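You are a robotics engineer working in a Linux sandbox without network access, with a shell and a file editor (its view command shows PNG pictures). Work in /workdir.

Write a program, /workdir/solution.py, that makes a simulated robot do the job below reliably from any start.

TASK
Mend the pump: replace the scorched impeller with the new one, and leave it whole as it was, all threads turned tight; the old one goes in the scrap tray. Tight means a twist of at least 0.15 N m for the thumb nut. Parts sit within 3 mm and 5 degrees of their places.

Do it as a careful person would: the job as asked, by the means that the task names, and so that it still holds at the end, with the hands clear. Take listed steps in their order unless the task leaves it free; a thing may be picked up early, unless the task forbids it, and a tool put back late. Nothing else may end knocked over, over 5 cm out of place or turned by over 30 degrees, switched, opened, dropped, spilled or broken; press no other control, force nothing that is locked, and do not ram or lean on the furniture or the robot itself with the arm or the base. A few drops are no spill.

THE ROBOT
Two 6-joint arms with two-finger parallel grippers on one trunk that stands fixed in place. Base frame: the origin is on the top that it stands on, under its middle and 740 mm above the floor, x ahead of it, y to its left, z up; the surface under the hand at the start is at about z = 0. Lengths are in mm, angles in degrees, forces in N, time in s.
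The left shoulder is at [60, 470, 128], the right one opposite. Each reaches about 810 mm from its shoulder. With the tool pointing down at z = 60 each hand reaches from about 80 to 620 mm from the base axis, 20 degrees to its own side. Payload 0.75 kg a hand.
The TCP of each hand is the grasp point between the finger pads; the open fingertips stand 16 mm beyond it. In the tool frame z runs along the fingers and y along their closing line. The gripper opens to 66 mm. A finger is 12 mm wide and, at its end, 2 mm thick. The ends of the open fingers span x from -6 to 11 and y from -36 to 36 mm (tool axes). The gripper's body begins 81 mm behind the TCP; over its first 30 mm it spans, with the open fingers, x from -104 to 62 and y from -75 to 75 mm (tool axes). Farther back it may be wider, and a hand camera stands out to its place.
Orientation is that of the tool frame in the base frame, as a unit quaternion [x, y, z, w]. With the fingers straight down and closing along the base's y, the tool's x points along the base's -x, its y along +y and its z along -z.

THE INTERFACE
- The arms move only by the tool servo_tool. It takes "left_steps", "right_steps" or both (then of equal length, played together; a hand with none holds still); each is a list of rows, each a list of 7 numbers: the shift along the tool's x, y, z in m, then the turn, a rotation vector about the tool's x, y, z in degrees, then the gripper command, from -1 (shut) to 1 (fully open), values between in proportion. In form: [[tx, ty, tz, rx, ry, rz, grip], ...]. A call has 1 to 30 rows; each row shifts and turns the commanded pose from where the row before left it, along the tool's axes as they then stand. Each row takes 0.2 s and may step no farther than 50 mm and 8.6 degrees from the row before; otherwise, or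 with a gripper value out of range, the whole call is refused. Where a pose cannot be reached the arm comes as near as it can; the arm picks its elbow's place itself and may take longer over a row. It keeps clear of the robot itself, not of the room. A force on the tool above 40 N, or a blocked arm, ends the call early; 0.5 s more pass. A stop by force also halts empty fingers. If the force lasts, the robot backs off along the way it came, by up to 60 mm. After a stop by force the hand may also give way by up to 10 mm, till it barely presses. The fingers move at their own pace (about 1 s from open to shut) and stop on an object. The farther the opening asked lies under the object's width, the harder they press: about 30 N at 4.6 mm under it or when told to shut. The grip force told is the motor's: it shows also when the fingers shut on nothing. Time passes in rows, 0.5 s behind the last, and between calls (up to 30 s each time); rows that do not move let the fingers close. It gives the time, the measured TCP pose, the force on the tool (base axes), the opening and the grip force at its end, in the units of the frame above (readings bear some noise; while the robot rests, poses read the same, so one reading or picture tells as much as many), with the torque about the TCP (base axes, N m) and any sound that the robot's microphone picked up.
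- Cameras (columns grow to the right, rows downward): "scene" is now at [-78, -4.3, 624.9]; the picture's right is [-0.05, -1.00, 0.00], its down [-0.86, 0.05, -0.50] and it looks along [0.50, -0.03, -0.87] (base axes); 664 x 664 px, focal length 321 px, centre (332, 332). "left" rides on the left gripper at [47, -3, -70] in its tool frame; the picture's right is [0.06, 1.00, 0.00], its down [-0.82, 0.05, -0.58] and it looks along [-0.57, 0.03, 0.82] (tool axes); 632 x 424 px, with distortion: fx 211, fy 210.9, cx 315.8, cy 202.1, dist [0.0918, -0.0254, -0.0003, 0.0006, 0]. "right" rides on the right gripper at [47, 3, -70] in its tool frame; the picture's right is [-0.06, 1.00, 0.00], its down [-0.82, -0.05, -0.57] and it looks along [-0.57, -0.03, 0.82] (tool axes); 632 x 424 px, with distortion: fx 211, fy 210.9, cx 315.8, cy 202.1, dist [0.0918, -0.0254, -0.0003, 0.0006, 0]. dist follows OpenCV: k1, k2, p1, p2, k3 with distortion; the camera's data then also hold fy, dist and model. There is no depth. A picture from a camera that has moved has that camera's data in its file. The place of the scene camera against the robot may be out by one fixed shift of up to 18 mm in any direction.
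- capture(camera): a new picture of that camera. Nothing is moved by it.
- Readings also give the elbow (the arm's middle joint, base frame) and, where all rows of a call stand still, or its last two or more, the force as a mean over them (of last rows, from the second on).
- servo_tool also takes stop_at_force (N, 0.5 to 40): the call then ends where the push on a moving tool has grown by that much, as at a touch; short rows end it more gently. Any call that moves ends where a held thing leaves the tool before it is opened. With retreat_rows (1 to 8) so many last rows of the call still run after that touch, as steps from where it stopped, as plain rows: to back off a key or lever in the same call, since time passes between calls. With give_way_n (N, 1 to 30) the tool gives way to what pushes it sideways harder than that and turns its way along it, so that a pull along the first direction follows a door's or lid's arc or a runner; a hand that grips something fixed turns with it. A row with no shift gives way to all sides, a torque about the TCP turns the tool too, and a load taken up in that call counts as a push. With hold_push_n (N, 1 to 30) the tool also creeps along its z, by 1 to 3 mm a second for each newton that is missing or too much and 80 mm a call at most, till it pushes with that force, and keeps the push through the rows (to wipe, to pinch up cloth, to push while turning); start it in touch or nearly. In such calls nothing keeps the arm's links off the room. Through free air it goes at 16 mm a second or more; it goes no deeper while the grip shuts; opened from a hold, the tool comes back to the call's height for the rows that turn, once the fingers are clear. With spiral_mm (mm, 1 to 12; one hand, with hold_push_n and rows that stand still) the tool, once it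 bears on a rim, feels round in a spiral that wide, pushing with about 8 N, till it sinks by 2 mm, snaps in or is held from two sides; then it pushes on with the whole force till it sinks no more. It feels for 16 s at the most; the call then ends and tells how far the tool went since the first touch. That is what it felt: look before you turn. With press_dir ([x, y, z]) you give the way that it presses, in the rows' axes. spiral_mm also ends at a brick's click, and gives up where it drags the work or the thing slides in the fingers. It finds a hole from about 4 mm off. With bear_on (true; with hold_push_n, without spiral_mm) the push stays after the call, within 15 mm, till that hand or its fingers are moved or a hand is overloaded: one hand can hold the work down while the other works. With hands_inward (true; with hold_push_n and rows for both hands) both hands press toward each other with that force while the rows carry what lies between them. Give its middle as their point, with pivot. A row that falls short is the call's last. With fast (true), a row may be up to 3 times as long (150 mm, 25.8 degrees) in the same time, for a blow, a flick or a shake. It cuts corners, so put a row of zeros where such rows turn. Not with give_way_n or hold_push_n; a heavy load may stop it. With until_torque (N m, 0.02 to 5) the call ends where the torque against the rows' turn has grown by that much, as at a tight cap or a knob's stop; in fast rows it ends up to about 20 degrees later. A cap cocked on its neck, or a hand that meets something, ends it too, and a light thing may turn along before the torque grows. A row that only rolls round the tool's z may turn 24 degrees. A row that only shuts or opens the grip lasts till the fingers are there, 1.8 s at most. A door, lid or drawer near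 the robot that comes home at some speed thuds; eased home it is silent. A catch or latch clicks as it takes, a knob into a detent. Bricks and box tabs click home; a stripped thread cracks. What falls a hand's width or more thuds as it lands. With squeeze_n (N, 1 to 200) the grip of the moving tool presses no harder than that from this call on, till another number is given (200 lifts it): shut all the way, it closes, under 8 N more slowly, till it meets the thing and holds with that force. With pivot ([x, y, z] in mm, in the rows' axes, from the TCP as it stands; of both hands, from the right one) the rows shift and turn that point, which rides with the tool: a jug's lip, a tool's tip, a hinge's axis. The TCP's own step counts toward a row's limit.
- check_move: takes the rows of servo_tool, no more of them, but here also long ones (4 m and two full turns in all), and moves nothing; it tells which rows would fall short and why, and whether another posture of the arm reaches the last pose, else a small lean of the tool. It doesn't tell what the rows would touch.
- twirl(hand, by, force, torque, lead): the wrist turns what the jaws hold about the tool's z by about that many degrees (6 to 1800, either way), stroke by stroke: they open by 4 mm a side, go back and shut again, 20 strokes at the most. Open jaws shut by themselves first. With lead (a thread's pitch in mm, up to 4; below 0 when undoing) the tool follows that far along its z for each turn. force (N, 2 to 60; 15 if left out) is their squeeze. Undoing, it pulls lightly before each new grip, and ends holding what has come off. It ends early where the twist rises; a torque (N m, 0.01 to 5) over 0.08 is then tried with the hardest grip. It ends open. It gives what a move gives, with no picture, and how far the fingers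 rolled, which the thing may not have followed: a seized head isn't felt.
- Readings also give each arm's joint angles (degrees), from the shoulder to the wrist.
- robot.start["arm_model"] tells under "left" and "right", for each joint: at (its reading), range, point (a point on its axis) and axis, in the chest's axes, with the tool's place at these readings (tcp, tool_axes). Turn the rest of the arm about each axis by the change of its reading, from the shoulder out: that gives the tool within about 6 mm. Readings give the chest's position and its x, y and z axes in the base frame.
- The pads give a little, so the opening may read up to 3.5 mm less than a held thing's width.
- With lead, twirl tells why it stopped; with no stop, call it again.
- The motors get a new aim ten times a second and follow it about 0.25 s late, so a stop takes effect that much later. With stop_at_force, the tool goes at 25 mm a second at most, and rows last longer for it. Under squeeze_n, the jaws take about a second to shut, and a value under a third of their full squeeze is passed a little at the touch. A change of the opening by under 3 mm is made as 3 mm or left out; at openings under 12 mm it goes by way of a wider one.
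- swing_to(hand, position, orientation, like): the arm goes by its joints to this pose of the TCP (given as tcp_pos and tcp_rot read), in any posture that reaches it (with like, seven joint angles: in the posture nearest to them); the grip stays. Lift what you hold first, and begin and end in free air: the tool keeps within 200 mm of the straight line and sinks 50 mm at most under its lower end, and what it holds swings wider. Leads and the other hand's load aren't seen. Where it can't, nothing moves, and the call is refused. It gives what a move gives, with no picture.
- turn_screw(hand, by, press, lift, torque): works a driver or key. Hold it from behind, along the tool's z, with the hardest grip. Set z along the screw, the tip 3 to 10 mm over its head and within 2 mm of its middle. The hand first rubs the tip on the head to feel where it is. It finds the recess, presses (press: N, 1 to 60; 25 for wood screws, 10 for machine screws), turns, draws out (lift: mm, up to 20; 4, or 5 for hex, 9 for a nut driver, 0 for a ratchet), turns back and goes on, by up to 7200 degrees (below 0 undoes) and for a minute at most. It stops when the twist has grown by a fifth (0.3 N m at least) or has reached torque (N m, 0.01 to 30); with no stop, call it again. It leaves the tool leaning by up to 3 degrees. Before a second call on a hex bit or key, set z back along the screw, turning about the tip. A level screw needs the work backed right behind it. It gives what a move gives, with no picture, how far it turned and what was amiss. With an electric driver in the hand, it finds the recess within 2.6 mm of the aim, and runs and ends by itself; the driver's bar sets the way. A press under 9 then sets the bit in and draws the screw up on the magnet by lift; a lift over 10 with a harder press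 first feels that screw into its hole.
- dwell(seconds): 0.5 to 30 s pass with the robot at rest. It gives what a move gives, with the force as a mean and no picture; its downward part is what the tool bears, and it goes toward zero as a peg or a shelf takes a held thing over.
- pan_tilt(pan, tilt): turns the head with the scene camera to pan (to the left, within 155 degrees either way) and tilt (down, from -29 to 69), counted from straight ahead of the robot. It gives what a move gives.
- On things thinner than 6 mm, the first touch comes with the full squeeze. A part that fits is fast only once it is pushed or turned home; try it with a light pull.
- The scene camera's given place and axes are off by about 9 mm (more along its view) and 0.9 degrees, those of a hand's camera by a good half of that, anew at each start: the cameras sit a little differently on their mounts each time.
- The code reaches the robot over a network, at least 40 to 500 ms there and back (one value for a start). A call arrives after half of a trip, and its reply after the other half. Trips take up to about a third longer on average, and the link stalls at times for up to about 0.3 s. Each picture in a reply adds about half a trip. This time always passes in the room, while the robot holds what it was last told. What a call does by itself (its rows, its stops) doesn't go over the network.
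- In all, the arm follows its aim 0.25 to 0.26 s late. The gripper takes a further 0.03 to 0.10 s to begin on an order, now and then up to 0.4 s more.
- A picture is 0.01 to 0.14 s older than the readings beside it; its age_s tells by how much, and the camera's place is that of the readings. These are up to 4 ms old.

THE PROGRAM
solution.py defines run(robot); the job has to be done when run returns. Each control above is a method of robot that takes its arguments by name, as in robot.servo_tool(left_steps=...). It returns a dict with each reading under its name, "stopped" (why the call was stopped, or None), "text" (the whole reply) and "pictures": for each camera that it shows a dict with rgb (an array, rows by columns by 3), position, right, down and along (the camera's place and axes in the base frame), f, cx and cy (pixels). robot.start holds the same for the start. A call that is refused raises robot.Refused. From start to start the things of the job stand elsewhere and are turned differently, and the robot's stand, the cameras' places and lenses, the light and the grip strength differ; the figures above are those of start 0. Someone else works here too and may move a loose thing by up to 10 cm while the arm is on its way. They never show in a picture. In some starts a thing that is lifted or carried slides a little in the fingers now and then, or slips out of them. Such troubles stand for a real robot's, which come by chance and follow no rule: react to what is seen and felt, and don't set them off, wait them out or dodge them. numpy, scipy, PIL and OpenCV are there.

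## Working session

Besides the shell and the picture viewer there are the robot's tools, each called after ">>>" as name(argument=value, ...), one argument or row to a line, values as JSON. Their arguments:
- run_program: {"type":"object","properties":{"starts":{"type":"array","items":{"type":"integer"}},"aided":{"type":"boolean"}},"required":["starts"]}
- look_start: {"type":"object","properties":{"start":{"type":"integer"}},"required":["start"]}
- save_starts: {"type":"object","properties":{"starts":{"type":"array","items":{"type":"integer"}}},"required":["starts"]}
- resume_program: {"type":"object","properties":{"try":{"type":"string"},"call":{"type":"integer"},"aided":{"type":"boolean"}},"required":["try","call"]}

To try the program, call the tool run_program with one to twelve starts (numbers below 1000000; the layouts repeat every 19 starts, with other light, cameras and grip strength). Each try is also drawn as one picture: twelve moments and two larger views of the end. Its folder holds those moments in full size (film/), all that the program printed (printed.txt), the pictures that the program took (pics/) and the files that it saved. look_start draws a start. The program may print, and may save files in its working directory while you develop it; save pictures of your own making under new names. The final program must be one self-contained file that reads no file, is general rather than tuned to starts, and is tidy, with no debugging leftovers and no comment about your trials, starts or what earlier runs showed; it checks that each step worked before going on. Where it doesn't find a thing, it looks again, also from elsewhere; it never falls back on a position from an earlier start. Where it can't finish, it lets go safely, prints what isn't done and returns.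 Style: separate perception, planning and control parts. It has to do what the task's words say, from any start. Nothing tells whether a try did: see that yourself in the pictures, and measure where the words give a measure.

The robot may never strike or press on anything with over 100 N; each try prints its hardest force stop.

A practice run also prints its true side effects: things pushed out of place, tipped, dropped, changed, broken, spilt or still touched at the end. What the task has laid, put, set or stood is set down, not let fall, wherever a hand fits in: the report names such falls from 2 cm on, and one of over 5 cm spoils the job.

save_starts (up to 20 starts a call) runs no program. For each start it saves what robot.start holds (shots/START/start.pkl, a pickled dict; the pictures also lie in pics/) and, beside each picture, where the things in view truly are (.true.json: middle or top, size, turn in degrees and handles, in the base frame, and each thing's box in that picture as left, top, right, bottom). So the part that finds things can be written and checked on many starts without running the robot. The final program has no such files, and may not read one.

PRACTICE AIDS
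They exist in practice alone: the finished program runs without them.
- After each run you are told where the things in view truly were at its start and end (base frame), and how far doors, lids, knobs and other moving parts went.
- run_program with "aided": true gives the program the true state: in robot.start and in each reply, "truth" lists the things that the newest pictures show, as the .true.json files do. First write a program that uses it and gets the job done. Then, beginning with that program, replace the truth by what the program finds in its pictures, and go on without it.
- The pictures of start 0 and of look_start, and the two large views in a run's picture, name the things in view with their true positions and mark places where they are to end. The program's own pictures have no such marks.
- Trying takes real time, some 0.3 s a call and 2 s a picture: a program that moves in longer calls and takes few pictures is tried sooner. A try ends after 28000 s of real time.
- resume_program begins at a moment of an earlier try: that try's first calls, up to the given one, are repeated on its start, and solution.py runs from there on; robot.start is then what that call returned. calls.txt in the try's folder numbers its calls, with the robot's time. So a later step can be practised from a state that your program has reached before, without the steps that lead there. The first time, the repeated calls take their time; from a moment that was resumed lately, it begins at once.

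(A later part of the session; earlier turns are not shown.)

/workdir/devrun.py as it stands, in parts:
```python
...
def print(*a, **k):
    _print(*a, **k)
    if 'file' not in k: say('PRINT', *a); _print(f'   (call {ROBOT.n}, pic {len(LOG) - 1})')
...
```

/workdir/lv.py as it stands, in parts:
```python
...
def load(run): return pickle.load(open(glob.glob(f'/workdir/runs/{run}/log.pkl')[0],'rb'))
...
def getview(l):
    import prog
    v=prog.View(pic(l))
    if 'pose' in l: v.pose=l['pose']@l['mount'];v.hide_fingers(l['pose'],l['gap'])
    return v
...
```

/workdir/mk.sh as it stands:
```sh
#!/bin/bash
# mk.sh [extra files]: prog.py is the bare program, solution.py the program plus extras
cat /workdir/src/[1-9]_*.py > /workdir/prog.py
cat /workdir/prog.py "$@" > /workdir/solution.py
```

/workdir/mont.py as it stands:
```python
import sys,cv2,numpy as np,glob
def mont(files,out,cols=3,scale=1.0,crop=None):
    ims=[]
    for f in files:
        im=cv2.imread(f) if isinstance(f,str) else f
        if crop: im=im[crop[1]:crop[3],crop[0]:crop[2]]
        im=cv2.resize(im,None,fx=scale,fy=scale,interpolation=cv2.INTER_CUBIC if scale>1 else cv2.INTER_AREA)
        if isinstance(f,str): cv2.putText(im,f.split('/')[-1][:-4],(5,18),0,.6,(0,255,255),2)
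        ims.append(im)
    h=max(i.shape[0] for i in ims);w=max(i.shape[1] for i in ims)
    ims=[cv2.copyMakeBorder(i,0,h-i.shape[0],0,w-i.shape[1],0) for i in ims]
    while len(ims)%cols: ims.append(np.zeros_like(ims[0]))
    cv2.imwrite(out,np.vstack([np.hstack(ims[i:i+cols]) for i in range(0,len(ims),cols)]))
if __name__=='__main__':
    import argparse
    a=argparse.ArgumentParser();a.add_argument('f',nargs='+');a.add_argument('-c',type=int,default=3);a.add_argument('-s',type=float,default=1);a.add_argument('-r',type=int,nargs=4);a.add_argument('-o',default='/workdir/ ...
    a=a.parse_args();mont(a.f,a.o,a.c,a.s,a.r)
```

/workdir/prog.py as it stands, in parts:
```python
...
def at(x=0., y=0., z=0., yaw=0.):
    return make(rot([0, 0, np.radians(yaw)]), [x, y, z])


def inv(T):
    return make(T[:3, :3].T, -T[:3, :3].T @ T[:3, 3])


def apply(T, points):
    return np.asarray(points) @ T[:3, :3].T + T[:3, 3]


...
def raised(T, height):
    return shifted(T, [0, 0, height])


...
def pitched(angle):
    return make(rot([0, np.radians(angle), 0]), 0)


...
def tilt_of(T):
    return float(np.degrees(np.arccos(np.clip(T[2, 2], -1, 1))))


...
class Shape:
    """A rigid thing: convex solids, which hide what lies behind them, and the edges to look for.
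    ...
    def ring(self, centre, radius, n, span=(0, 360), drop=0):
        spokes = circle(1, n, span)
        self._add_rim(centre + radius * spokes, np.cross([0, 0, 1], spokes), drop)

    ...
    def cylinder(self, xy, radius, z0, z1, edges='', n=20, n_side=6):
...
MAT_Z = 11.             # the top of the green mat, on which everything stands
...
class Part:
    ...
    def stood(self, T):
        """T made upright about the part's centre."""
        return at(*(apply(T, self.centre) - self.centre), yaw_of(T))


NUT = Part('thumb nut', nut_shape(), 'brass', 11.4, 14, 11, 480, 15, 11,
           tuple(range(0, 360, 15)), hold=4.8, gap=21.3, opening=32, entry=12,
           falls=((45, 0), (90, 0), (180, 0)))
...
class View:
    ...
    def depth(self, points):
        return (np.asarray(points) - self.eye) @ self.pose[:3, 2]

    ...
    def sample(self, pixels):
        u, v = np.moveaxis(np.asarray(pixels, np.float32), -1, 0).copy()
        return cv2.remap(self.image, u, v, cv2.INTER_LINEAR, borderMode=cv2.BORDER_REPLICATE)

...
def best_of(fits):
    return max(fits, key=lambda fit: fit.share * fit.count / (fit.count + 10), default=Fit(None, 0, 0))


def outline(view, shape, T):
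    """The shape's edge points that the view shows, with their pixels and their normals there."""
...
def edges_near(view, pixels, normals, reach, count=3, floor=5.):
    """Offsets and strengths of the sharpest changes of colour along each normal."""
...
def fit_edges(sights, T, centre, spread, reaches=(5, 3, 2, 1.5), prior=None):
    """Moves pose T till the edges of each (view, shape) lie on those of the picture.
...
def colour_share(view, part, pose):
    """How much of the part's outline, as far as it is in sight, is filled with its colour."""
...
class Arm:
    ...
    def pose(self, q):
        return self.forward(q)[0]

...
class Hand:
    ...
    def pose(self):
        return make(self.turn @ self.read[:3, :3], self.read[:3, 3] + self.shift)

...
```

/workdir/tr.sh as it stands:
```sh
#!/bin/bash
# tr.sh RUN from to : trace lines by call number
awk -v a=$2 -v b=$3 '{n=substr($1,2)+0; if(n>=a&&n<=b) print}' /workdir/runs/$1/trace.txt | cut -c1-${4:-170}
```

```bash
cd /workdir; ./tr.sh 026_start59 600 640 175 | sed -E 's/ +/ /g' | cut -c1-150 | head -70; cat tt.py; python tt.py 026_start59 nut 150 160 163 167; python lv.py 026_start59 134 137 141 145 147 149 156 161 163 -c -n; cat lv.py
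```

```text
[600 t866 p156] track thumb nut 0.65 31 [-0.05 -0.01 -0. 0.07 0.18 0. ]
[600 t866 p156] track thumb nut 0.67 32 [-0.27 0.29 0.15 2.52 1.2 0.02]
[600 t866 p156] track thumb nut 0.69 34 [ 0.54 0.8 7.43 12.48 -12.65 -0.05]
[600 t866 p156] pump 0 0.77 197 [ 0.18 0.34 -0.3 0.06 -0.05 -0.02]
[600 t866 p156] load [ 48.35 1.58 129.83] tilt 18.2 err [-0.9 -1. -2.5]
[601 t867 p156] push [-0.2 -0.78 -3. ] [-3.67 3.76 -0. ] r tip [ 323.56 -135.56 124.64] F[-2.7 -3.5 -0.8] gap 21.8
[602 t867 p157] track thumb nut 0.76 39 [ 0.17 -0.19 0.24 -0.54 -1.06 -0.25]
[602 t867 p157] pump 0 0.74 171 [ 0.17 -0.4 0.24 -0.17 -0.1 -0.07]
[602 t867 p157] load [ 45.46 -1.88 121.48] tilt 13.3 err [-1.5 -1.9 -1.7]
[603 t868 p157] push [ 1.29 0.91 -3. ] [-2.35 2.95 -0. ] r tip [ 324.75 -134.53 124.4 ] F[-4.3 -2.9 2.2] gap 21.8
[604 t868 p158] track thumb nut 0.78 40 [ 0.23 -0.01 -0.07 -0.11 -1.05 -0.13]
[604 t868 p158] pump 0 0.74 175 [ 0.09 -0.32 -0.16 -0.12 -0.05 0.16]
[604 t868 p158] load [ 46.67 -1.08 121.58] tilt 10.5 err [-1. -1.9 -1.5]
[605 t869 p158] push [ 0.68 0.52 -3. ] [-1.76 2.36 -0. ] r tip [ 326.9 -133.87 118.75] F[-2.5 -2.8 -2.1] gap 21.8
[606 t869 p159] track thumb nut 0.79 41 [-0.02 0.05 -0.1 0.09 0.23 0.03]
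[606 t869 p159] pump 0 0.78 170 [ 0.17 -0.09 0.18 -0.07 -0.04 -0.01]
[606 t869 p159] load [ 48.57 -0.4 115.46] tilt 7.2 err [-0.8 -2. -1.6]
[607 t870 p159] push [ 0. 0. -3.] [-1.16 1.57 0.01] r tip [ 326.32 -133.58 117.63] F[-4.1 -3.8 0.2] gap 21.8
[608 t870 p160] track thumb nut 0.76 39 [-0.23 -0.13 0.42 -0.05 0.54 0.03]
[608 t870 p160] pump 0 0.77 170 [-0.13 0.19 0.07 -0. -0.04 0.06]
[608 t870 p160] load [ 47.97 -0.51 114.85] tilt 5.0 err [-1.2 -1.9 -1.2]
[609 t871 p160] push [-0.33 -0.24 -3. ] [-0.86 0.95 0.02] r tip [ 326.47 -133.83 117.33] F[-4.8 -4.7 3.4] gap 21.8
[610 t871 p161] track thumb nut 0.78 40 [ 0.03 0.03 0.13 0.41 -0.26 0.01]
[610 t871 p161] pump 0 0.8 172 [-0.06 -0.15 -0.06 -0.09 0.03 0.01]
[610 t871 p161] load [ 47.88 -0.56 114.87] tilt 4.1 err [-1.2 -1.9 -1.1]
[611 t872 p161] push [-0.54 -0.51 -3. ] [-0.69 0.75 0.01] r tip [ 326.48 -133.8 117.33] F[-3.1 -3. 7.4] gap 21.8
[612 t872 p162] track thumb nut 0.76 34 [-0.05 0.07 0.37 0.74 -0.36 0.02]
[612 t872 p162] pump 0 0.77 165 [ 0.08 0.05 -0.01 -0. -0.01 0.04]
[612 t872 p162] load [ 47.77 -0.52 115.15] tilt 4.7 err [-1.3 -2. -0.9]
[613 t876 p162] roll 12 (0, 32) True twist -0.01 r tip [ 327.49 -134.65 110.63] F[-2.4 -2.8 -0.7] gap 31.7
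[615 t877 p163] pump 0 0.81 161 [ 0.2 -0.16 0.05 0. -0.03 -0.06]
[615 t877 p163] track thumb nut 0.42 27 [-0.34 -0.51 -2.59 -0.23 0.22 -0. ]
[615 t877 p163] PRINT the nut is not seen on its stud; trying again
[615 t877 p163] RECOVER
[617 t878 p163] roll 1 (0, 41.7) True twist -0.03 r tip [ 327.46 -134.65 110.83] F[ 2. 0.9 -0.5] gap 41.6
[618 t882 p163] follow 12 r tip [ 327.39 -134.57 155.66] F[-1.4 -0.1 -1.9] gap 41.6 err [-0.07 0.12 -0.18] j [ 50. 26. 65. 3. 104. 4.]
[618 t882 p163] ENGAGE
[618 t882 p163] REST
[619 t883 p163] roll 1 (0, 32) True twist 0.0 r tip [ 327.4 -134.28 156.53] F[ 0.7 1.4 -2. ] gap 31.7
[620 t884 p163] follow 4 r tip [ 325.71 -133.87 163.35] F[3.4 4.4 0. ] gap 31.7 err [-1.12 -0.68 1.55] j [52. 14. 81. 1. 86. 5.]
[621 t884 p164] pump 40 0.68 236 [-1. 0.29 0.24 0.24 0.47 -0.04]
[621 t884 p164] CLOSE_IN
[622 t887 p164] follow 7 r tip [ 327.69 -133.94 134.93] F[-0.1 0.9 1.9] gap 31.7 err [ 0.83 -0.75 -0.88] j [51. 15. 85. 1. 81. 5.]
[623 t888 p164] settle 1 [ 0.81 -0.47 1. 0.38 -0.17 -0.33] [2.3 3.2 0.4]
[624 t888 p165] pump 0 0.82 198 [ 0.48 0.63 -0.4 0.1 -0.27 -0.07]
[624 t888 p165] track thumb nut 0.36 26 [ 0.2 -0.13 -1.98 -0.32 -0.29 0. ]
[624 t888 p165] PRINT the nut is not seen on its stud; trying again
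[624 t888 p165] RECOVER
[626 t890 p165] roll 1 (0, 41.7) True twist 0.0 r tip [ 327.72 -133.53 137. ] F[1.3 1. 0.4] gap 41.6
[627 t893 p165] follow 12 r tip [ 327.07 -133.45 181.91] F[ 0. -1.2 -3.2] gap 41.6 err [-0.67 0.04 -0.09] j [51. 13. 78. 2. 88. 5.]
[627 t893 p165] ENGAGE
[627 t893 p165] REST
[628 t894 p165] roll 1 (0, 32) True twist 0.0 r tip [ 326.89 -133.55 182.92] F[ 0.1 1. -1.7] gap 31.7
[629 t896 p165] follow 2 r tip [ 326.58 -130.86 165.39] F[-2.7 -1.8 -0.6] gap 31.7 err [-0.26 2.23 3.59] j [51. 14. 80. 1. 86. 5.]
[630 t896 p166] pump 40 0.66 222 [-0.22 -0.46 0.53 -0.07 0.09 0.05]
[630 t896 p166] CLOSE_IN
[631 t899 p166] follow 8 r tip [ 327.58 -133.34 136.05] F[1.1 1.1 1.6] gap 31.7 err [ 0.75 -0.2 0.25] j [51. 15. 85. 1. 80. 5.]
[631 t899 p166] settle 0 [ 0.75 -0.2 0.25 0.06 -0.09 -0.02] [1.1 1.1 1.6]
[632 t899 p167] pump 0 0.8 197 [ 0.23 0.18 -0.41 0.03 -0.1 -0.03]
[632 t899 p167] track thumb nut 0.32 23 [ 0.24 -0.19 -4.27 -0.14 -0.34 0. ]
[632 t899 p167] PRINT GIVING UP the nut is not seen on its stud
[632 t899 p167] Traceback (most recent call last):
[632 t899 p167] RECOVER
[634 t901 p167] roll 1 (0, 41.7) True twist 0.0 r tip [ 326.8 -133.29 136.37] F[0.6 0.2 0.1] gap 41.6
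[635 t904 p167] follow 12 r tip [ 326.69 -133.4 178.87] F[-0.2 0. -1.5] gap 41.6 err [-0.1 -0.11 -2.5 ] j [51. 14. 78. 1. 88. 5.]
[635 t904 p167] REST
[636 t908 p167] follow 14 r tip [ 266.56 -390.43 231.39] F[ 0.2 0.5 -2. ] gap 41.6 err [-3.64 -0.62 1.39] j [ 20. -26. 112. 1. 95. 20.]
import lv,sys
L=lv.load(sys.argv[1])
for i in sys.argv[3:]:
    l=L[int(i)];print(i,l['n'],[(t['name'][-8:],t['centre'],t['yaw'],t['tilt'],t.get('foot_top_z')) for t in l['truth'] or [] if any(k in t['name'] for k in sys.argv[2].split(',')) and 'centre' in t])
150 583 [('humb nut', [357.0, -236.0, 18.0], -165.0, 180, [11.0, 25.0]), ('humb nut', [386.0, -25.0, 18.0], 156.0, 0, [11.0, 25.0]), ('humb nut', [322.0, 15.0, 18.0], -145.0, 0, [11.0, 25.0])]
160 608 [('humb nut', [326.0, -132.0, 123.0], -39.0, 167, [114.0, 133.0]), ('humb nut', [386.0, -25.0, 18.0], 156.0, 0, [11.0, 25.0]), ('humb nut', [322.0, 15.0, 18.0], -145.0, 0, [11.0, 25.0])]
163 615 [('humb nut', [325.0, -133.0, 118.0], -120.0, 180, [111.0, 125.0]), ('humb nut', [386.0, -25.0, 18.0], 156.0, 0, [11.0, 25.0]), ('humb nut', [322.0, 15.0, 18.0], -145.0, 0, [11.0, 25.0])]
167 632 [('humb nut', [325.0, -133.0, 118.0], -120.0, 180, [111.0, 125.0]), ('humb nut', [386.0, -25.0, 18.0], 156.0, 0, [11.0, 25.0]), ('humb nut', [322.0, 15.0, 18.0], -145.0, 0, [11.0, 25.0])]
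import pickle,sys,glob,cv2,numpy as np,argparse
from mont import mont
def load(run): return pickle.load(open(glob.glob(f'/workdir/runs/{run}/log.pkl')[0],'rb'))
def pic(l):
    p=dict(l['pic']);p['rgb']=cv2.imdecode(p['rgb'],1);return p
def getview(l):
    import prog
    v=prog.View(pic(l))
    if 'pose' in l: v.pose=l['pose']@l['mount'];v.hide_fingers(l['pose'],l['gap'])
    return v
def show(items,cols=3,scale=1,crop=None,fits=True):
    ims=[]
    for name,l in items:
        im=pic(l)['rgb'][:,:,::-1].copy();o=np.zeros(2)
        if crop: im=im[crop[1]:crop[3],crop[0]:crop[2]];o=np.array(crop[:2])
        im=cv2.resize(im,None,fx=scale,fy=scale,interpolation=cv2.INTER_CUBIC if scale>1 else cv2.INTER_AREA)
        txt=''
        for f,col in zip(l['fits'][-3:] if fits else [],[(0,0,255),(255,0,255),(0,255,255)]):
            for p in f['pix']:
                q=(p-o+.5)*scale-.5;cv2.circle(im,(int(q[0]*16),int(q[1]*16)),14,col,-1,cv2.LINE_AA,4)
            txt+=f" {f['share']:.2f}"
        cv2.putText(im,f"{name} {l['where'][-40:]}{txt}",(3,14),0,.45,(0,255,255),1);ims.append(im)
    mont(ims,'/workdir/v/a.png',cols)
if __name__=='__main__':
    a=argparse.ArgumentParser();a.add_argument('i',nargs='+');a.add_argument('-c',type=int,default=3);a.add_argument('-s',type=float,default=1);a.add_argument('-r',type=int,nargs=4);a.add_argument('-n',action='store_true')
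    a=a.parse_args();items=[]
    for x in a.i:
        if '_' in x: L=load(x);run=x
        else: items.append((run[-3:]+':'+x,L[int(x)]))
    show(items,a.c,a.s,a.r,not a.n)usage: lv.py [-h] [-c C] [-s S] [-r R R R R] [-n] i [i ...]
lv.py: error: argument -c: expected one argument
```

View /workdir/v/a.png

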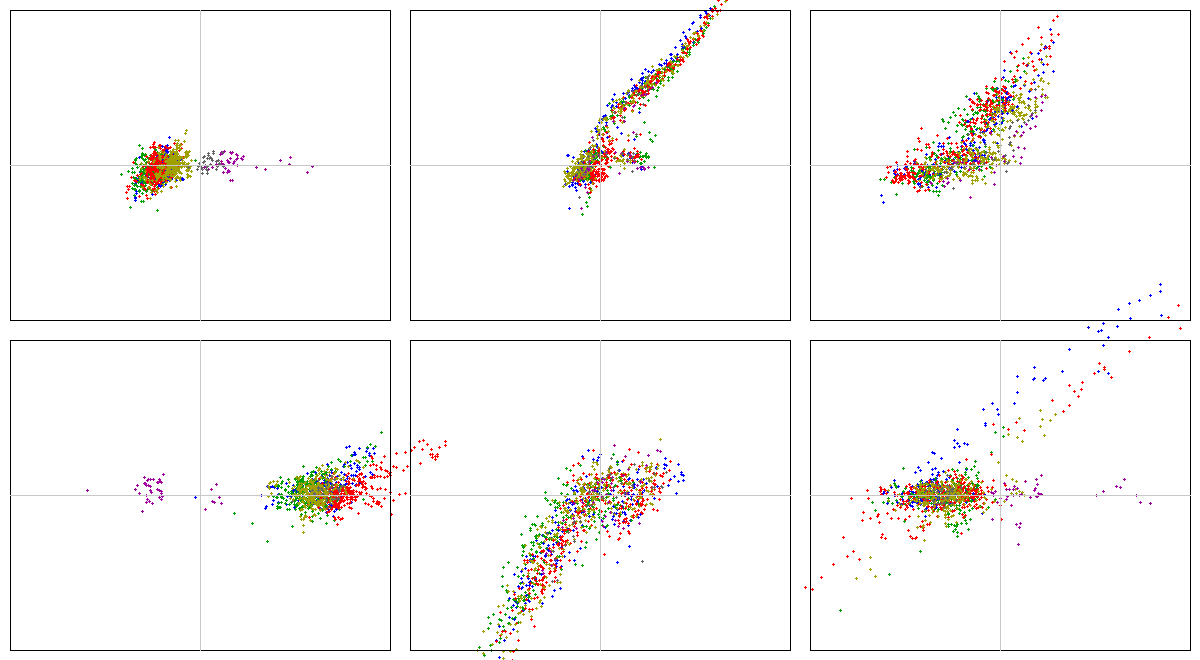

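```bash
cd /workdir; python lv.py 026_start59 130 134 135 137 138 141 142 145 147 148 149 151 -c 4 -s 1.8 -r 220 110 420 310 -n; ./tr.sh 026_start61 491 575 175 | sed -E 's/ +/ /g' | cut -c1-150 | grep -E "find|colour|PRINT|INJECT|load|SEARCH"; python tt.py 026_start61 nut 135 140 145
```

```text
[494 t747 p139] find thumb nut 0.96 68 [423.85 54.31 11.18 -0.03 -0.03 49.7 ]
[494 t747 p139] colour 0.82
[506 t763 p142] PRINT the thumb nut slipped out of the fingers; trying again
[512 t774 p143] find thumb nut 0.67 52 [346.78 6.3 27.83 -71.59 70.87 68.5 ]
[512 t774 p143] colour 0.0
[512 t774 p143] SEARCH
[516 t786 p145] find thumb nut 0.97 70 [400.98 190.71 6.2 -0.01 -0.03 15.67]
[516 t786 p145] colour 0.77
[518 t788 p146] find thumb nut 0.89 63 [400.49 190.89 6.13 -0.02 -0.05 10.23]
[518 t788 p146] colour 0.78
[539 t812 p150] load [ 46.96 -0.01 152.23] tilt 0.8 err [ 0.3 -0.1 -3.8]
[545 t818 p151] load [ 47.84 0.02 140.88] tilt 0.7 err [ 0.2 -0.2 -4.1]
[547 t820 p152] load [ 47.11 -0.44 123.88] tilt 0.7 err [ 0.4 0.3 -4.1]
[549 t821 p153] load [ 47.01 -0.27 124.3 ] tilt 0.7 err [ 0.3 0.4 -4.7]
[551 t822 p154] load [ 47.09 -0.29 124.61] tilt 0.7 err [ 0.4 0.4 -4.4]
[553 t823 p155] load [ 47.22 -0.26 124.92] tilt 0.8 err [ 0.5 0.5 -4.1]
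[555 t824 p156] load [ 47.64 -0.89 124.51] tilt 0.7 err [ 0.9 0.8 -3.5]
[557 t826 p157] load [ 47.76 -0.53 122.26] tilt 0.9 err [ 1. 0.2 -4.7]
[559 t827 p158] load [ 47.72 -0.14 118.06] tilt 1.1 err [ 0.9 0.6 -4.9]
[561 t828 p159] load [ 48.02 -0.17 116.45] tilt 1.1 err [ 0.2 0.6 -4.6]
[563 t829 p160] load [ 47.95 0.49 112.46] tilt 1.3 err [ 1.1 0.2 -4.5]
[565 t830 p161] load [ 48.08 -0.13 111.49] tilt 0.5 err [ 0.4 0.6 -4.5]
[567 t832 p162] load [ 48.14 -0.19 109.09] tilt 0.0 err [ 0.5 0.6 -3.9]
[569 t833 p163] load [ 48.26 -0.12 107.56] tilt 0.4 err [ 0.6 0.6 -4.4]
[571 t834 p164] load [ 48.21 -0.15 106.66] tilt 0.3 err [ 0.5 0.6 -4.3]
[574 t838 p165] PRINT the nut is not seen on its stud; trying again
135 483 [('humb nut', [423.0, 53.0, 18.0], 115.0, 0, [11.0, 25.0]), ('humb nut', [237.0, 196.0, 18.0], -157.0, 0, [11.0, 25.0]), ('humb nut', [258.0, 266.0, 18.0], 41.0, 0, [11.0, 25.0])]
140 496 [('humb nut', [423.0, 53.0, 18.0], 115.0, 0, [11.0, 25.0]), ('humb nut', [237.0, 196.0, 18.0], -157.0, 0, [11.0, 25.0]), ('humb nut', [258.0, 266.0, 18.0], 41.0, 0, [11.0, 25.0])]
145 516 [('humb nut', [400.0, 192.0, 18.0], 169.0, 180, [11.0, 25.0]), ('humb nut', [237.0, 196.0, 18.0], -157.0, 0, [11.0, 25.0]), ('humb nut', [258.0, 266.0, 18.0], 41.0, 0, [11.0, 25.0])]
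```

View /workdir/v/a.png

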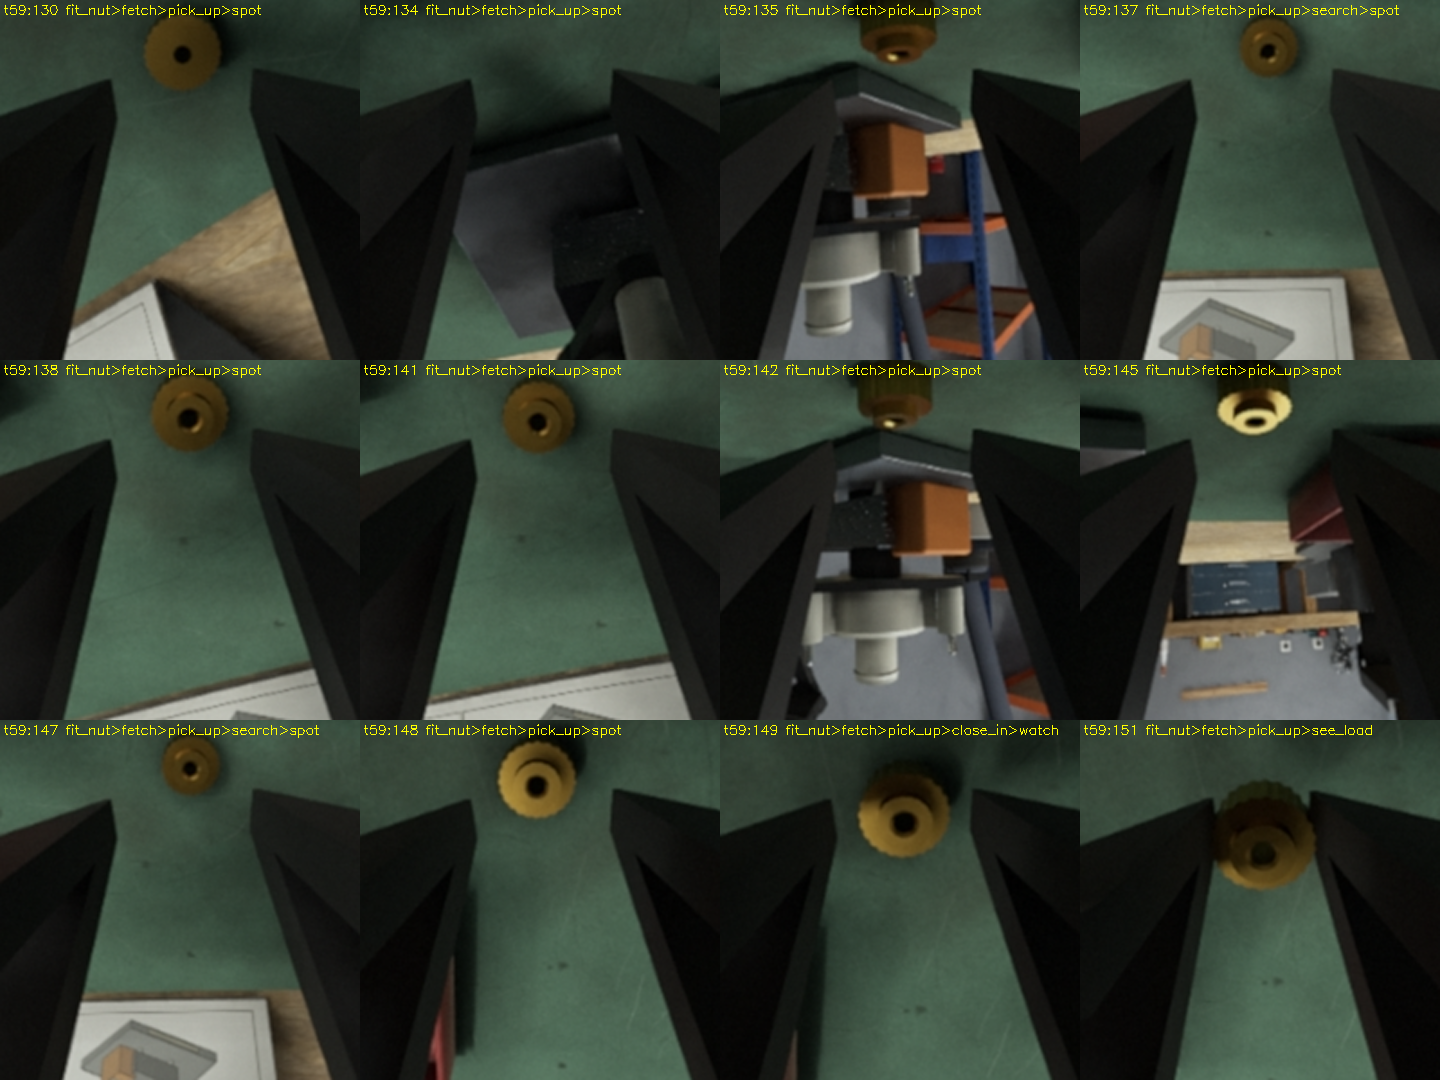

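```bash
cd /workdir; ./mk.sh; cat t22.py; cat > t32.py <<'E'
import glob, sys, lv, pickle, numpy as np
from prog import *
np.set_printoptions(precision=2, suppress=True, linewidth=200)
items = []
for d in sorted(glob.glob('runs/02[2-6]*')):
    try: L = lv.load(d[5:])
    except Exception as e: continue
    for i, l in enumerate(L):
        f = [f for f in l['fits'] if f['kind'] == 'find' and f['name'] == 'thumb nut']
        if not f or 'pose' not in l: continue
        f = f[0]; c = apply(f['pose'], [0, 0, 7])
        t = [t for t in l['truth'] or [] if 'nut' in t['name'] and 'centre' in t and np.hypot(*(np.array(t['centre']) - c)[:2]) < 25]
        if t: items.append((d[5:], i, l, f, t[0]['tilt']))
pickle.dump(items, open('nuts.pkl', 'wb'))
import collections; print(collections.Counter(round(it[4] / 15) * 15 for it in items))
print([(it[0], it[1], it[4]) for it in items if it[4] > 20])
E
python t32.py
```

```text
# offline find_part on all logged spot pictures
import lv,glob,os,sys,numpy as np,prog as P,time
np.set_printoptions(precision=2,suppress=True,linewidth=200)
PARTS={p.name:p for p in (P.NUT,P.HOUSING,P.NEW_IMPELLER,P.OLD_IMPELLER,P.TRAY)}
for d in sorted(sum((glob.glob('runs/'+a) for a in sys.argv[1:]),[])):
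    run=os.path.basename(d);L=lv.load(run);n=0;t0=time.time()
    for i,l in enumerate(L):
        fs=[f for f in l['fits'] if f['kind']=='find']
        if not fs or l['cam']=='scene': continue
        part=PARTS[fs[0]['name']];v=lv.getview(l)
        if l['hold'] is not None: continue
        ts=[t for t in l['truth'] if t['name'].endswith(part.name) and 'centre' in t and t['centre'][2]<80]
        for t in ts:
            c=np.array(t['centre'],float)
            if not v.shows(v.project(c)[None],25)[0] or v.depth(c)>200: continue
            pl=[T for T in P.colour_places(v,part) if P.apart(T,P.at(*c))<35]
            if not pl: print(run,i,part.name,'no colour place',c,round(v.depth(c)));continue
            f=P.find_part(v,part,min(pl,key=lambda T:P.apart(T,P.at(*c))));n+=1
            if not f.holds(.6) or abs(P.tilt_of(f.pose)-t['tilt'])>7 or t['tilt']>35:
                print(run,i,part.name,'share %.2f %d'%(f.share,f.count),'tilt %.0f'%P.tilt_of(f.pose),'axis',f.pose[:3,2],'true',t['tilt'],P.apply(f.pose,[0,0,part.height/2])-c,'depth',round(v.depth(c)),'col %.2f'%P.colour_share(v,part,f.pose),flush=True)
    print(run,n,'finds',round(time.time()-t0),'s',flush=True)
Counter({0: 194, 90: 57, 180: 26})
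[('022_start34', 61, 90), ('022_start34', 63, 90), ('022_start34', 64, 90), ('022_start34', 65, 90), ('023_start40', 223, 180), ('023_start40', 224, 180), ('023_start40', 227, 180), ('023_start40', 230, 180), ('023_start40', 231, 180), ('023_start40', 232, 180), ('023_start40', 233, 180), ('023_start40', 236, 180), ('023_start40', 241, 180), ('023_start40', 242, 180), ('023_start40', 243, 180), ('023_start40', 245, 180), ('023_start40', 246, 180), ('023_start40', 247, 180), ('023_start40', 248, 180), ('023_start41', 197, 90), ('023_start41', 198, 90), ('026_start59', 134, 180), ('026_start59', 135, 180), ('026_start59', 137, 180), ('026_start59', 138, 180), ('026_start59', 141, 180), ('026_start59', 142, 180), ('026_start59', 145, 180), ('026_start59', 147, 180), ('026_start59', 148, 180), ('026_start60', 190, 90), ('026_start60', 191, 90), ('026_start60', 193, 90), ('026_start60', 194, 90), ('026_start60', 196, 90), ('026_start60', 197, 90), ('026_start60', 199, 90), ('026_start60', 200, 90), ('026_start60', 202, 90), ('026_start60', 205, 90), ('026_start60', 206, 90), ('026_start60', 208, 90), ('026_start60', 209, 90), ('026_start60', 211, 90), ('026_start60', 212, 90), ('026_start60', 214, 90), ('026_start60', 215, 90), ('026_start60', 217, 90), ('026_start60', 218, 90), ('026_start60', 220, 90), ('026_start60', 221, 90), ('026_start60', 223, 90), ('026_start60', 224, 90), ('026_start60', 226, 90), ('026_start60', 227, 90), ('026_start60', 229, 90), ('026_start60', 230, 90), ('026_start60', 232, 90), ('026_start60', 233, 90), ('026_start60', 235, 90), ('026_start60', 236, 90), ('026_start60', 238, 90), ('026_start60', 239, 90), ('026_start60', 241, 90), ('026_start60', 242, 90), ('026_start60', 244, 90), ('026_start60', 245, 90), ('026_start60', 247, 90), ('026_start60',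 248, 90), ('026_start60', 250, 90), ('026_start60', 251, 90), ('026_start60', 253, 90), ('026_start60', 254, 90), ('026_start60', 256, 90), ('026_start60', 257, 90), ('026_start60', 259, 90), ('026_start60', 260, 90), ('026_start60', 262, 90), ('026_start60', 263, 90), ('026_start60', 264, 90), ('026_start60', 267, 90), ('026_start61', 145, 180), ('026_start61', 146, 180)]
```

```bash
cd /workdir; cat > t33.py <<'E'
import sys, lv, pickle, numpy as np
from prog import *
np.set_printoptions(precision=2, suppress=True, linewidth=200)
boss = Shape(); boss.cylinder([0, 0], 7, 0, 4.3, 'b', n=32)
flip = at(z=18.3) @ pitched(180)
for run, i, l, f, tilt in pickle.load(open('nuts.pkl', 'rb')):
    if tilt == 90: continue
    v = lv.getview(l)
    if l['hold'] is not None: continue
    T = f['pose']
    if tilt_of(T) > 90: T = T @ inv(flip)
    up = fit_edges([(v, NUT.shape)], NUT.stood(T), NUT.centre, (10, 10, 1, 15), (5, 3, 2, 1.5))
    dn = best_of(fit_edges([(v, NUT.shape)], raised(up.pose @ flip, dz), NUT.centre, (10, 10, 1, 15), (4, 3, 2, 1.5)) for dz in (-3, 0, 3))
    b = fit_edges([(v, boss)], dn.pose, NUT.centre, (.1, .1, .1, .1), (1.5,))
    print(tilt, run[4:], i, 'up %.2f %d z %.1f' % (up.share, up.count, up.pose[2, 3] - MAT_Z), 'dn %.2f %d z %.1f' % (dn.share, dn.count, dn.pose[2, 3] - 14 - MAT_Z), 'boss %.2f' % b.share, 'ratio %.2f' % (dn.count / max(up.count, 1)), 'depth %.0f tilt %.0f' % (v.depth(T[:3, 3]), tilt_of(l['pose'])), 'col %.2f' % colour_share(v, NUT, (dn if tilt else up).pose))
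E
python t33.py > t33.txt; grep "^180" t33.txt; grep "^0" t33.txt | sort -k15 -n -r | head -15;  grep "^0" t33.txt | sort -k17 -n -r | head -8; grep "^0" t33.txt | awk '{print $8}' | sort -n | awk '{a[NR]=$1} END{print NR, a[1], a[2], a[5], a[int(NR/2)], a[NR-4], a[NR]}'
```

```text
180 start40 223 up 0.79 54 z -3.9 dn 0.72 68 z 0.0 boss 0.34 ratio 1.26 depth 126 tilt 180 col 0.90
180 start40 224 up 0.58 49 z -3.6 dn 0.65 59 z 0.4 boss 0.59 ratio 1.20 depth 133 tilt 135 col 0.50
180 start40 227 up 0.53 46 z -4.0 dn 0.64 59 z 0.4 boss 0.41 ratio 1.28 depth 134 tilt 131 col 0.57
180 start40 230 up 0.52 44 z -4.3 dn 0.68 61 z -0.6 boss 0.50 ratio 1.39 depth 131 tilt 142 col 0.42
180 start40 231 up 0.40 33 z -3.0 dn 0.60 53 z -0.3 boss 0.94 ratio 1.61 depth 133 tilt 133 col 0.56
180 start40 232 up 0.54 45 z -4.6 dn 0.59 54 z -0.1 boss 0.41 ratio 1.20 depth 133 tilt 141 col 0.44
180 start40 233 up 0.63 52 z -4.7 dn 0.74 67 z -0.3 boss 0.62 ratio 1.29 depth 133 tilt 141 col 0.50
180 start40 236 up 0.53 45 z -4.2 dn 0.63 57 z -0.6 boss 0.47 ratio 1.27 depth 135 tilt 130 col 0.48
180 start40 241 up 0.72 58 z -4.1 dn 0.84 77 z -0.4 boss 0.88 ratio 1.33 depth 140 tilt 151 col 0.41
180 start40 242 up 0.45 30 z 6.1 dn 0.53 39 z 9.7 boss 0.50 ratio 1.30 depth 134 tilt 130 col 0.00
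180 start40 243 up 0.59 49 z -4.1 dn 0.75 68 z -0.4 boss 0.75 ratio 1.39 depth 139 tilt 141 col 0.33
180 start40 245 up 0.96 69 z -5.9 dn 0.69 68 z -2.4 boss 0.28 ratio 0.99 depth 176 tilt 177 col 0.82
180 start40 246 up 0.86 61 z -6.0 dn 0.75 73 z -1.9 boss 0.50 ratio 1.20 depth 136 tilt 178 col 0.84
180 start40 247 up 0.75 53 z -3.6 dn 0.74 72 z 0.6 boss 0.47 ratio 1.36 depth 140 tilt 178 col 0.79
180 start40 248 up 0.47 41 z -2.5 dn 0.62 57 z 0.1 boss 0.62 ratio 1.39 depth 126 tilt 129 col 0.55
180 start59 134 up 0.68 50 z -2.2 dn 0.67 67 z 1.9 boss 0.66 ratio 1.34 depth 114 tilt 180 col 0.62
180 start59 135 up 0.63 53 z -3.3 dn 0.78 72 z 0.8 boss 0.91 ratio 1.36 depth 117 tilt 131 col 0.39
180 start59 137 up 0.94 68 z -4.8 dn 0.80 78 z -0.7 boss 0.53 ratio 1.15 depth 164 tilt 180 col 0.83
180 start59 138 up 0.87 62 z -4.4 dn 0.75 73 z -0.3 boss 0.44 ratio 1.18 depth 127 tilt 180 col 0.85
180 start59 141 up 0.85 60 z -4.3 dn 0.77 75 z -0.1 boss 0.50 ratio 1.25 depth 135 tilt 180 col 0.84
180 start59 142 up 0.54 45 z -3.2 dn 0.70 64 z 1.0 boss 0.50 ratio 1.42 depth 120 tilt 130 col 0.56
180 start59 145 up 0.74 60 z -2.8 dn 0.91 83 z 1.0 boss 0.91 ratio 1.38 depth 125 tilt 139 col 0.26
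180 start59 147 up 0.97 69 z -4.5 dn 0.78 76 z -0.7 boss 0.47 ratio 1.10 depth 164 tilt 180 col 0.84
180 start59 148 up 0.80 57 z -3.2 dn 0.73 71 z 1.0 boss 0.53 ratio 1.25 depth 126 tilt 180 col 0.82
180 start61 145 up 0.96 69 z -4.8 dn 0.79 77 z -0.7 boss 0.56 ratio 1.12 depth 170 tilt 180 col 0.78
180 start61 146 up 0.89 63 z -4.9 dn 0.81 79 z -0.7 boss 0.59 ratio 1.25 depth 133 tilt 180 col 0.78
0 start62 164 up 0.90 70 z 5.1 dn 0.63 59 z 9.1 boss 0.31 ratio 0.84 depth 124 tilt 153 col 0.57
0 start56 23 up 0.83 60 z 0.9 dn 0.61 60 z 5.1 boss 0.31 ratio 1.00 depth 142 tilt 180 col 0.84
0 start66 63 up 0.89 64 z -0.3 dn 0.59 58 z 4.0 boss 0.28 ratio 0.91 depth 143 tilt 178 col 0.54
0 start62 166 up 0.82 62 z 4.2 dn 0.62 58 z 8.3 boss 0.28 ratio 0.94 depth 124 tilt 154 col 0.45
0 start51 48 up 0.66 47 z 1.5 dn 0.54 52 z 5.7 boss 0.28 ratio 1.11 depth 130 tilt 179 col 0.84
0 start37 42 up 0.89 64 z 0.7 dn 0.66 65 z 4.9 boss 0.28 ratio 1.02 depth 146 tilt 178 col 0.68
0 start27 61 up 0.86 62 z -1.2 dn 0.60 59 z 3.1 boss 0.28 ratio 0.95 depth 129 tilt 179 col 0.77
0 start66 42 up 0.88 63 z -0.1 dn 0.61 60 z 4.2 boss 0.25 ratio 0.95 depth 141 tilt 179 col 0.53
0 start64 42 up 0.80 57 z 1.1 dn 0.60 58 z 5.3 boss 0.25 ratio 1.02 depth 132 tilt 180 col 0.83
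0 start56 68 up 0.81 58 z -0.1 dn 0.56 55 z 4.3 boss 0.25 ratio 0.95 depth 137 tilt 179 col 0.82
0 start46 44 up 0.76 54 z 0.1 dn 0.58 56 z 4.4 boss 0.25 ratio 1.04 depth 131 tilt 179 col 0.80
0 start27 42 up 0.85 60 z -0.4 dn 0.60 58 z 3.9 boss 0.25 ratio 0.97 depth 131 tilt 180 col 0.61
0 start60 274 up 0.92 65 z -0.3 dn 0.65 63 z 4.0 boss 0.22 ratio 0.97 depth 123 tilt 179 col 0.86
0 start56 29 up 0.83 60 z 0.3 dn 0.54 53 z 4.6 boss 0.22 ratio 0.88 depth 138 tilt 179 col 0.83
0 start55 62 up 0.79 57 z 1.7 dn 0.54 53 z 6.0 boss 0.22 ratio 0.93 depth 137 tilt 179 col 0.72
0 start62 165 up 0.64 46 z 2.5 dn 0.53 52 z 6.7 boss 0.06 ratio 1.13 depth 132 tilt 179 col 0.45
0 start51 69 up 0.69 49 z 2.1 dn 0.57 55 z 6.3 boss 0.19 ratio 1.12 depth 129 tilt 177 col 0.88
0 start51 48 up 0.66 47 z 1.5 dn 0.54 52 z 5.7 boss 0.28 ratio 1.11 depth 130 tilt 179 col 0.84
0 start62 43 up 0.65 47 z 0.8 dn 0.52 51 z 4.9 boss 0.09 ratio 1.09 depth 141 tilt 179 col 0.47
0 start62 24 up 0.64 46 z 1.9 dn 0.51 50 z 6.0 boss 0.06 ratio 1.09 depth 135 tilt 179 col 0.54
0 start62 167 up 0.62 45 z 3.0 dn 0.49 48 z 7.1 boss 0.06 ratio 1.07 depth 143 tilt 179 col 0.45
0 start62 163 up 0.61 44 z 2.6 dn 0.48 47 z 6.8 boss 0.06 ratio 1.07 depth 138 tilt 180 col 0.43
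0 start62 62 up 0.68 49 z 0.9 dn 0.53 52 z 5.0 boss 0.09 ratio 1.06 depth 131 tilt 180 col 0.85
194 -4.2 -2.7 -1.8 0.1 2.6 5.1
```

```bash
cd /workdir; cat > t33.py <<'E'
import sys, lv, pickle, numpy as np
from prog import *
np.set_printoptions(precision=2, suppress=True, linewidth=200)
face = Shape(); face.ring([0, 0, 14], 7, 32)
flip = at(z=18.3) @ pitched(180)
R = {0: [], 180: []}
for run, i, l, f, tilt in pickle.load(open('nuts.pkl', 'rb')):
    if tilt == 90: continue
    v = lv.getview(l)
    if l['hold'] is not None: continue
    T = f['pose']
    if tilt_of(T) > 90: T = T @ inv(flip)
    up = fit_edges([(v, NUT.shape)], NUT.stood(T), NUT.centre, (10, 10, 1, 15), (5, 3, 2, 1.5))
    _, px, n = outline(v, face, up.pose)
    if len(px) < 5: continue
    scale = v.focal[0] / v.depth(T[:3, 3])
    level = np.median(v.sample(px[None])[0].sum(1))
    row = []
    for reach in (1.5, 2):
        s = edges_near(v, px, n, reach * scale, floor=0)[1][:, 0]
        row += [np.median(s), np.percentile(s, 75), 100 * np.median(s) / level, 100 * np.percentile(s, 75) / level]
    R[180 if tilt > 90 else 0].append(row + [level, tilt_of(l['pose']), int(run[9:]), i])
A, B = np.array(R[0]), np.array(R[180])
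print('upright', np.percentile(A, [0, 50, 90, 98, 100], axis=0)); print(A[np.argsort(-A[:, 7])[:8]]); print('inverted'); print(B)
E
python t33.py
```

```text
upright [[  0.65   0.88   0.17   0.33   0.7    0.99   0.22   0.36  76.09 127.45  20.    22.  ]
 [  2.36   3.11   1.02   1.33   2.66   3.29   1.11   1.38 203.95 179.26  49.    65.5 ]
 [  4.6    6.2    1.57   2.2    4.84   6.56   1.83   2.39 525.02 179.72  63.   208.  ]
 [  5.41   7.18   2.38   2.86   5.86   7.53   2.59   3.11 630.13 179.89  66.   239.12]
 [  5.99   7.81   2.96   3.72   6.47   7.98   3.54   3.98 643.97 179.93  66.   274.  ]]
[[  2.76   3.18   2.86   3.3    2.94   3.84   3.05   3.98  96.56 179.43  22.    61.  ]
 [  2.32   2.91   2.96   3.72   2.77   3.06   3.54   3.92  78.23 179.67  22.   135.  ]
 [  3.14   5.81   1.51   2.79   3.81   7.52   1.83   3.61 208.51 179.41  60.    24.  ]
 [  2.68   3.1    2.87   3.31   2.78   3.23   2.97   3.45  93.5  179.26  22.    42.  ]
 [  2.45   2.88   2.49   2.93   2.57   3.     2.61   3.05  98.4  179.12  46.   208.  ]
 [  2.57   3.09   2.37   2.85   2.81   3.22   2.59   2.97 108.59 178.95  46.    24.  ]
 [  1.9    2.68   1.82   2.57   2.5    3.04   2.39   2.92 104.33 179.78  22.   165.  ]
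 [  3.28   3.79   2.23   2.57   3.49   4.17   2.37   2.83 147.17 179.83  51.    26.  ]]
inverted
[[  9.26  19.28   4.21   8.77   9.48  19.28   4.31   8.77 219.9  179.59  40.   223.  ]
 [  5.31   8.36   5.9    9.29   5.18   8.57   5.76   9.52  89.94 134.66  40.   224.  ]
 [  4.91   9.18   5.39  10.09   5.46   9.71   6.    10.67  91.   131.42  40.   227.  ]
 [  4.1    6.31   6.77  10.41   5.11   6.41   8.43  10.57  60.6  141.79  40.   230.  ]
 [  6.47   9.26   7.18  10.27   7.41  11.87   8.22  13.17  90.09 133.31  40.   231.  ]
 [  5.23   8.65   6.65  11.     5.11  10.24   6.49  13.01  78.69 140.78  40.   232.  ]
 [  8.03   9.87   9.2   11.32   8.21   9.76   9.41  11.19  87.25 141.48  40.   233.  ]
 [  6.16   9.72   7.29  11.5    8.22  11.34   9.73  13.42  84.51 130.39  40.   236.  ]
 [ 11.3   13.69  10.74  13.02  11.24  13.89  10.69  13.2  105.16 150.93  40.   241.  ]
 [ 30.88  39.7   14.24  18.31  33.06  41.4   15.25  19.09 216.83 129.86  40.   242.  ]
 [  9.47  11.55   9.29  11.33   9.54  11.55   9.36  11.33 101.94 141.26  40.   243.  ]
 [  3.88   4.99   3.17   4.06   4.41   6.74   3.6    5.49 122.67 176.94  40.   245.  ]
 [  6.55   8.82   5.61   7.56   7.19  10.15   6.16   8.7  116.68 177.91  40.   246.  ]
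 [  8.48  25.72   3.97  12.03   8.67  28.91   4.06  13.53 213.68 178.38  40.   247.  ]
 [  6.49   8.27   6.58   8.39   7.25   9.44   7.35   9.57  98.64 128.58  40.   248.  ]
 [ 80.72  87.93  19.43  21.16  80.74  89.16  19.43  21.46 415.49 179.83  59.   134.  ]
 [ 11.19  12.65  10.38  11.74  11.27  12.63  10.46  11.72 107.77 130.82  59.   135.  ]
 [  7.52  12.99   5.27   9.1    8.11  13.09   5.69   9.17 142.69 179.73  59.   137.  ]
 [  6.35  10.7    5.25   8.85   8.26  13.61   6.83  11.25 120.99 179.6   59.   138.  ]
 [  7.34  11.73   5.3    8.47  10.16  15.41   7.34  11.13 138.46 179.66  59.   141.  ]
 [  7.01  10.09   5.76   8.29   7.47  12.33   6.14  10.13 121.71 129.92  59.   142.  ]
 [ 54.73  90.19  15.88  26.17  54.94  88.9   15.94  25.79 344.69 139.25  59.   145.  ]
 [  7.34  10.19   5.28   7.33   8.54  13.1    6.15   9.43 138.97 179.62  59.   147.  ]
 [  9.12  39.76   3.65  15.9    8.88  40.3    3.55  16.11 250.09 179.97  59.   148.  ]
 [  7.83  15.33   5.76  11.28   8.19  15.83   6.03  11.65 135.83 179.67  61.   145.  ]
 [  8.34  19.93   7.69  18.38   8.91  22.94   8.21  21.16 108.41 179.76  61.   146.  ]]
```

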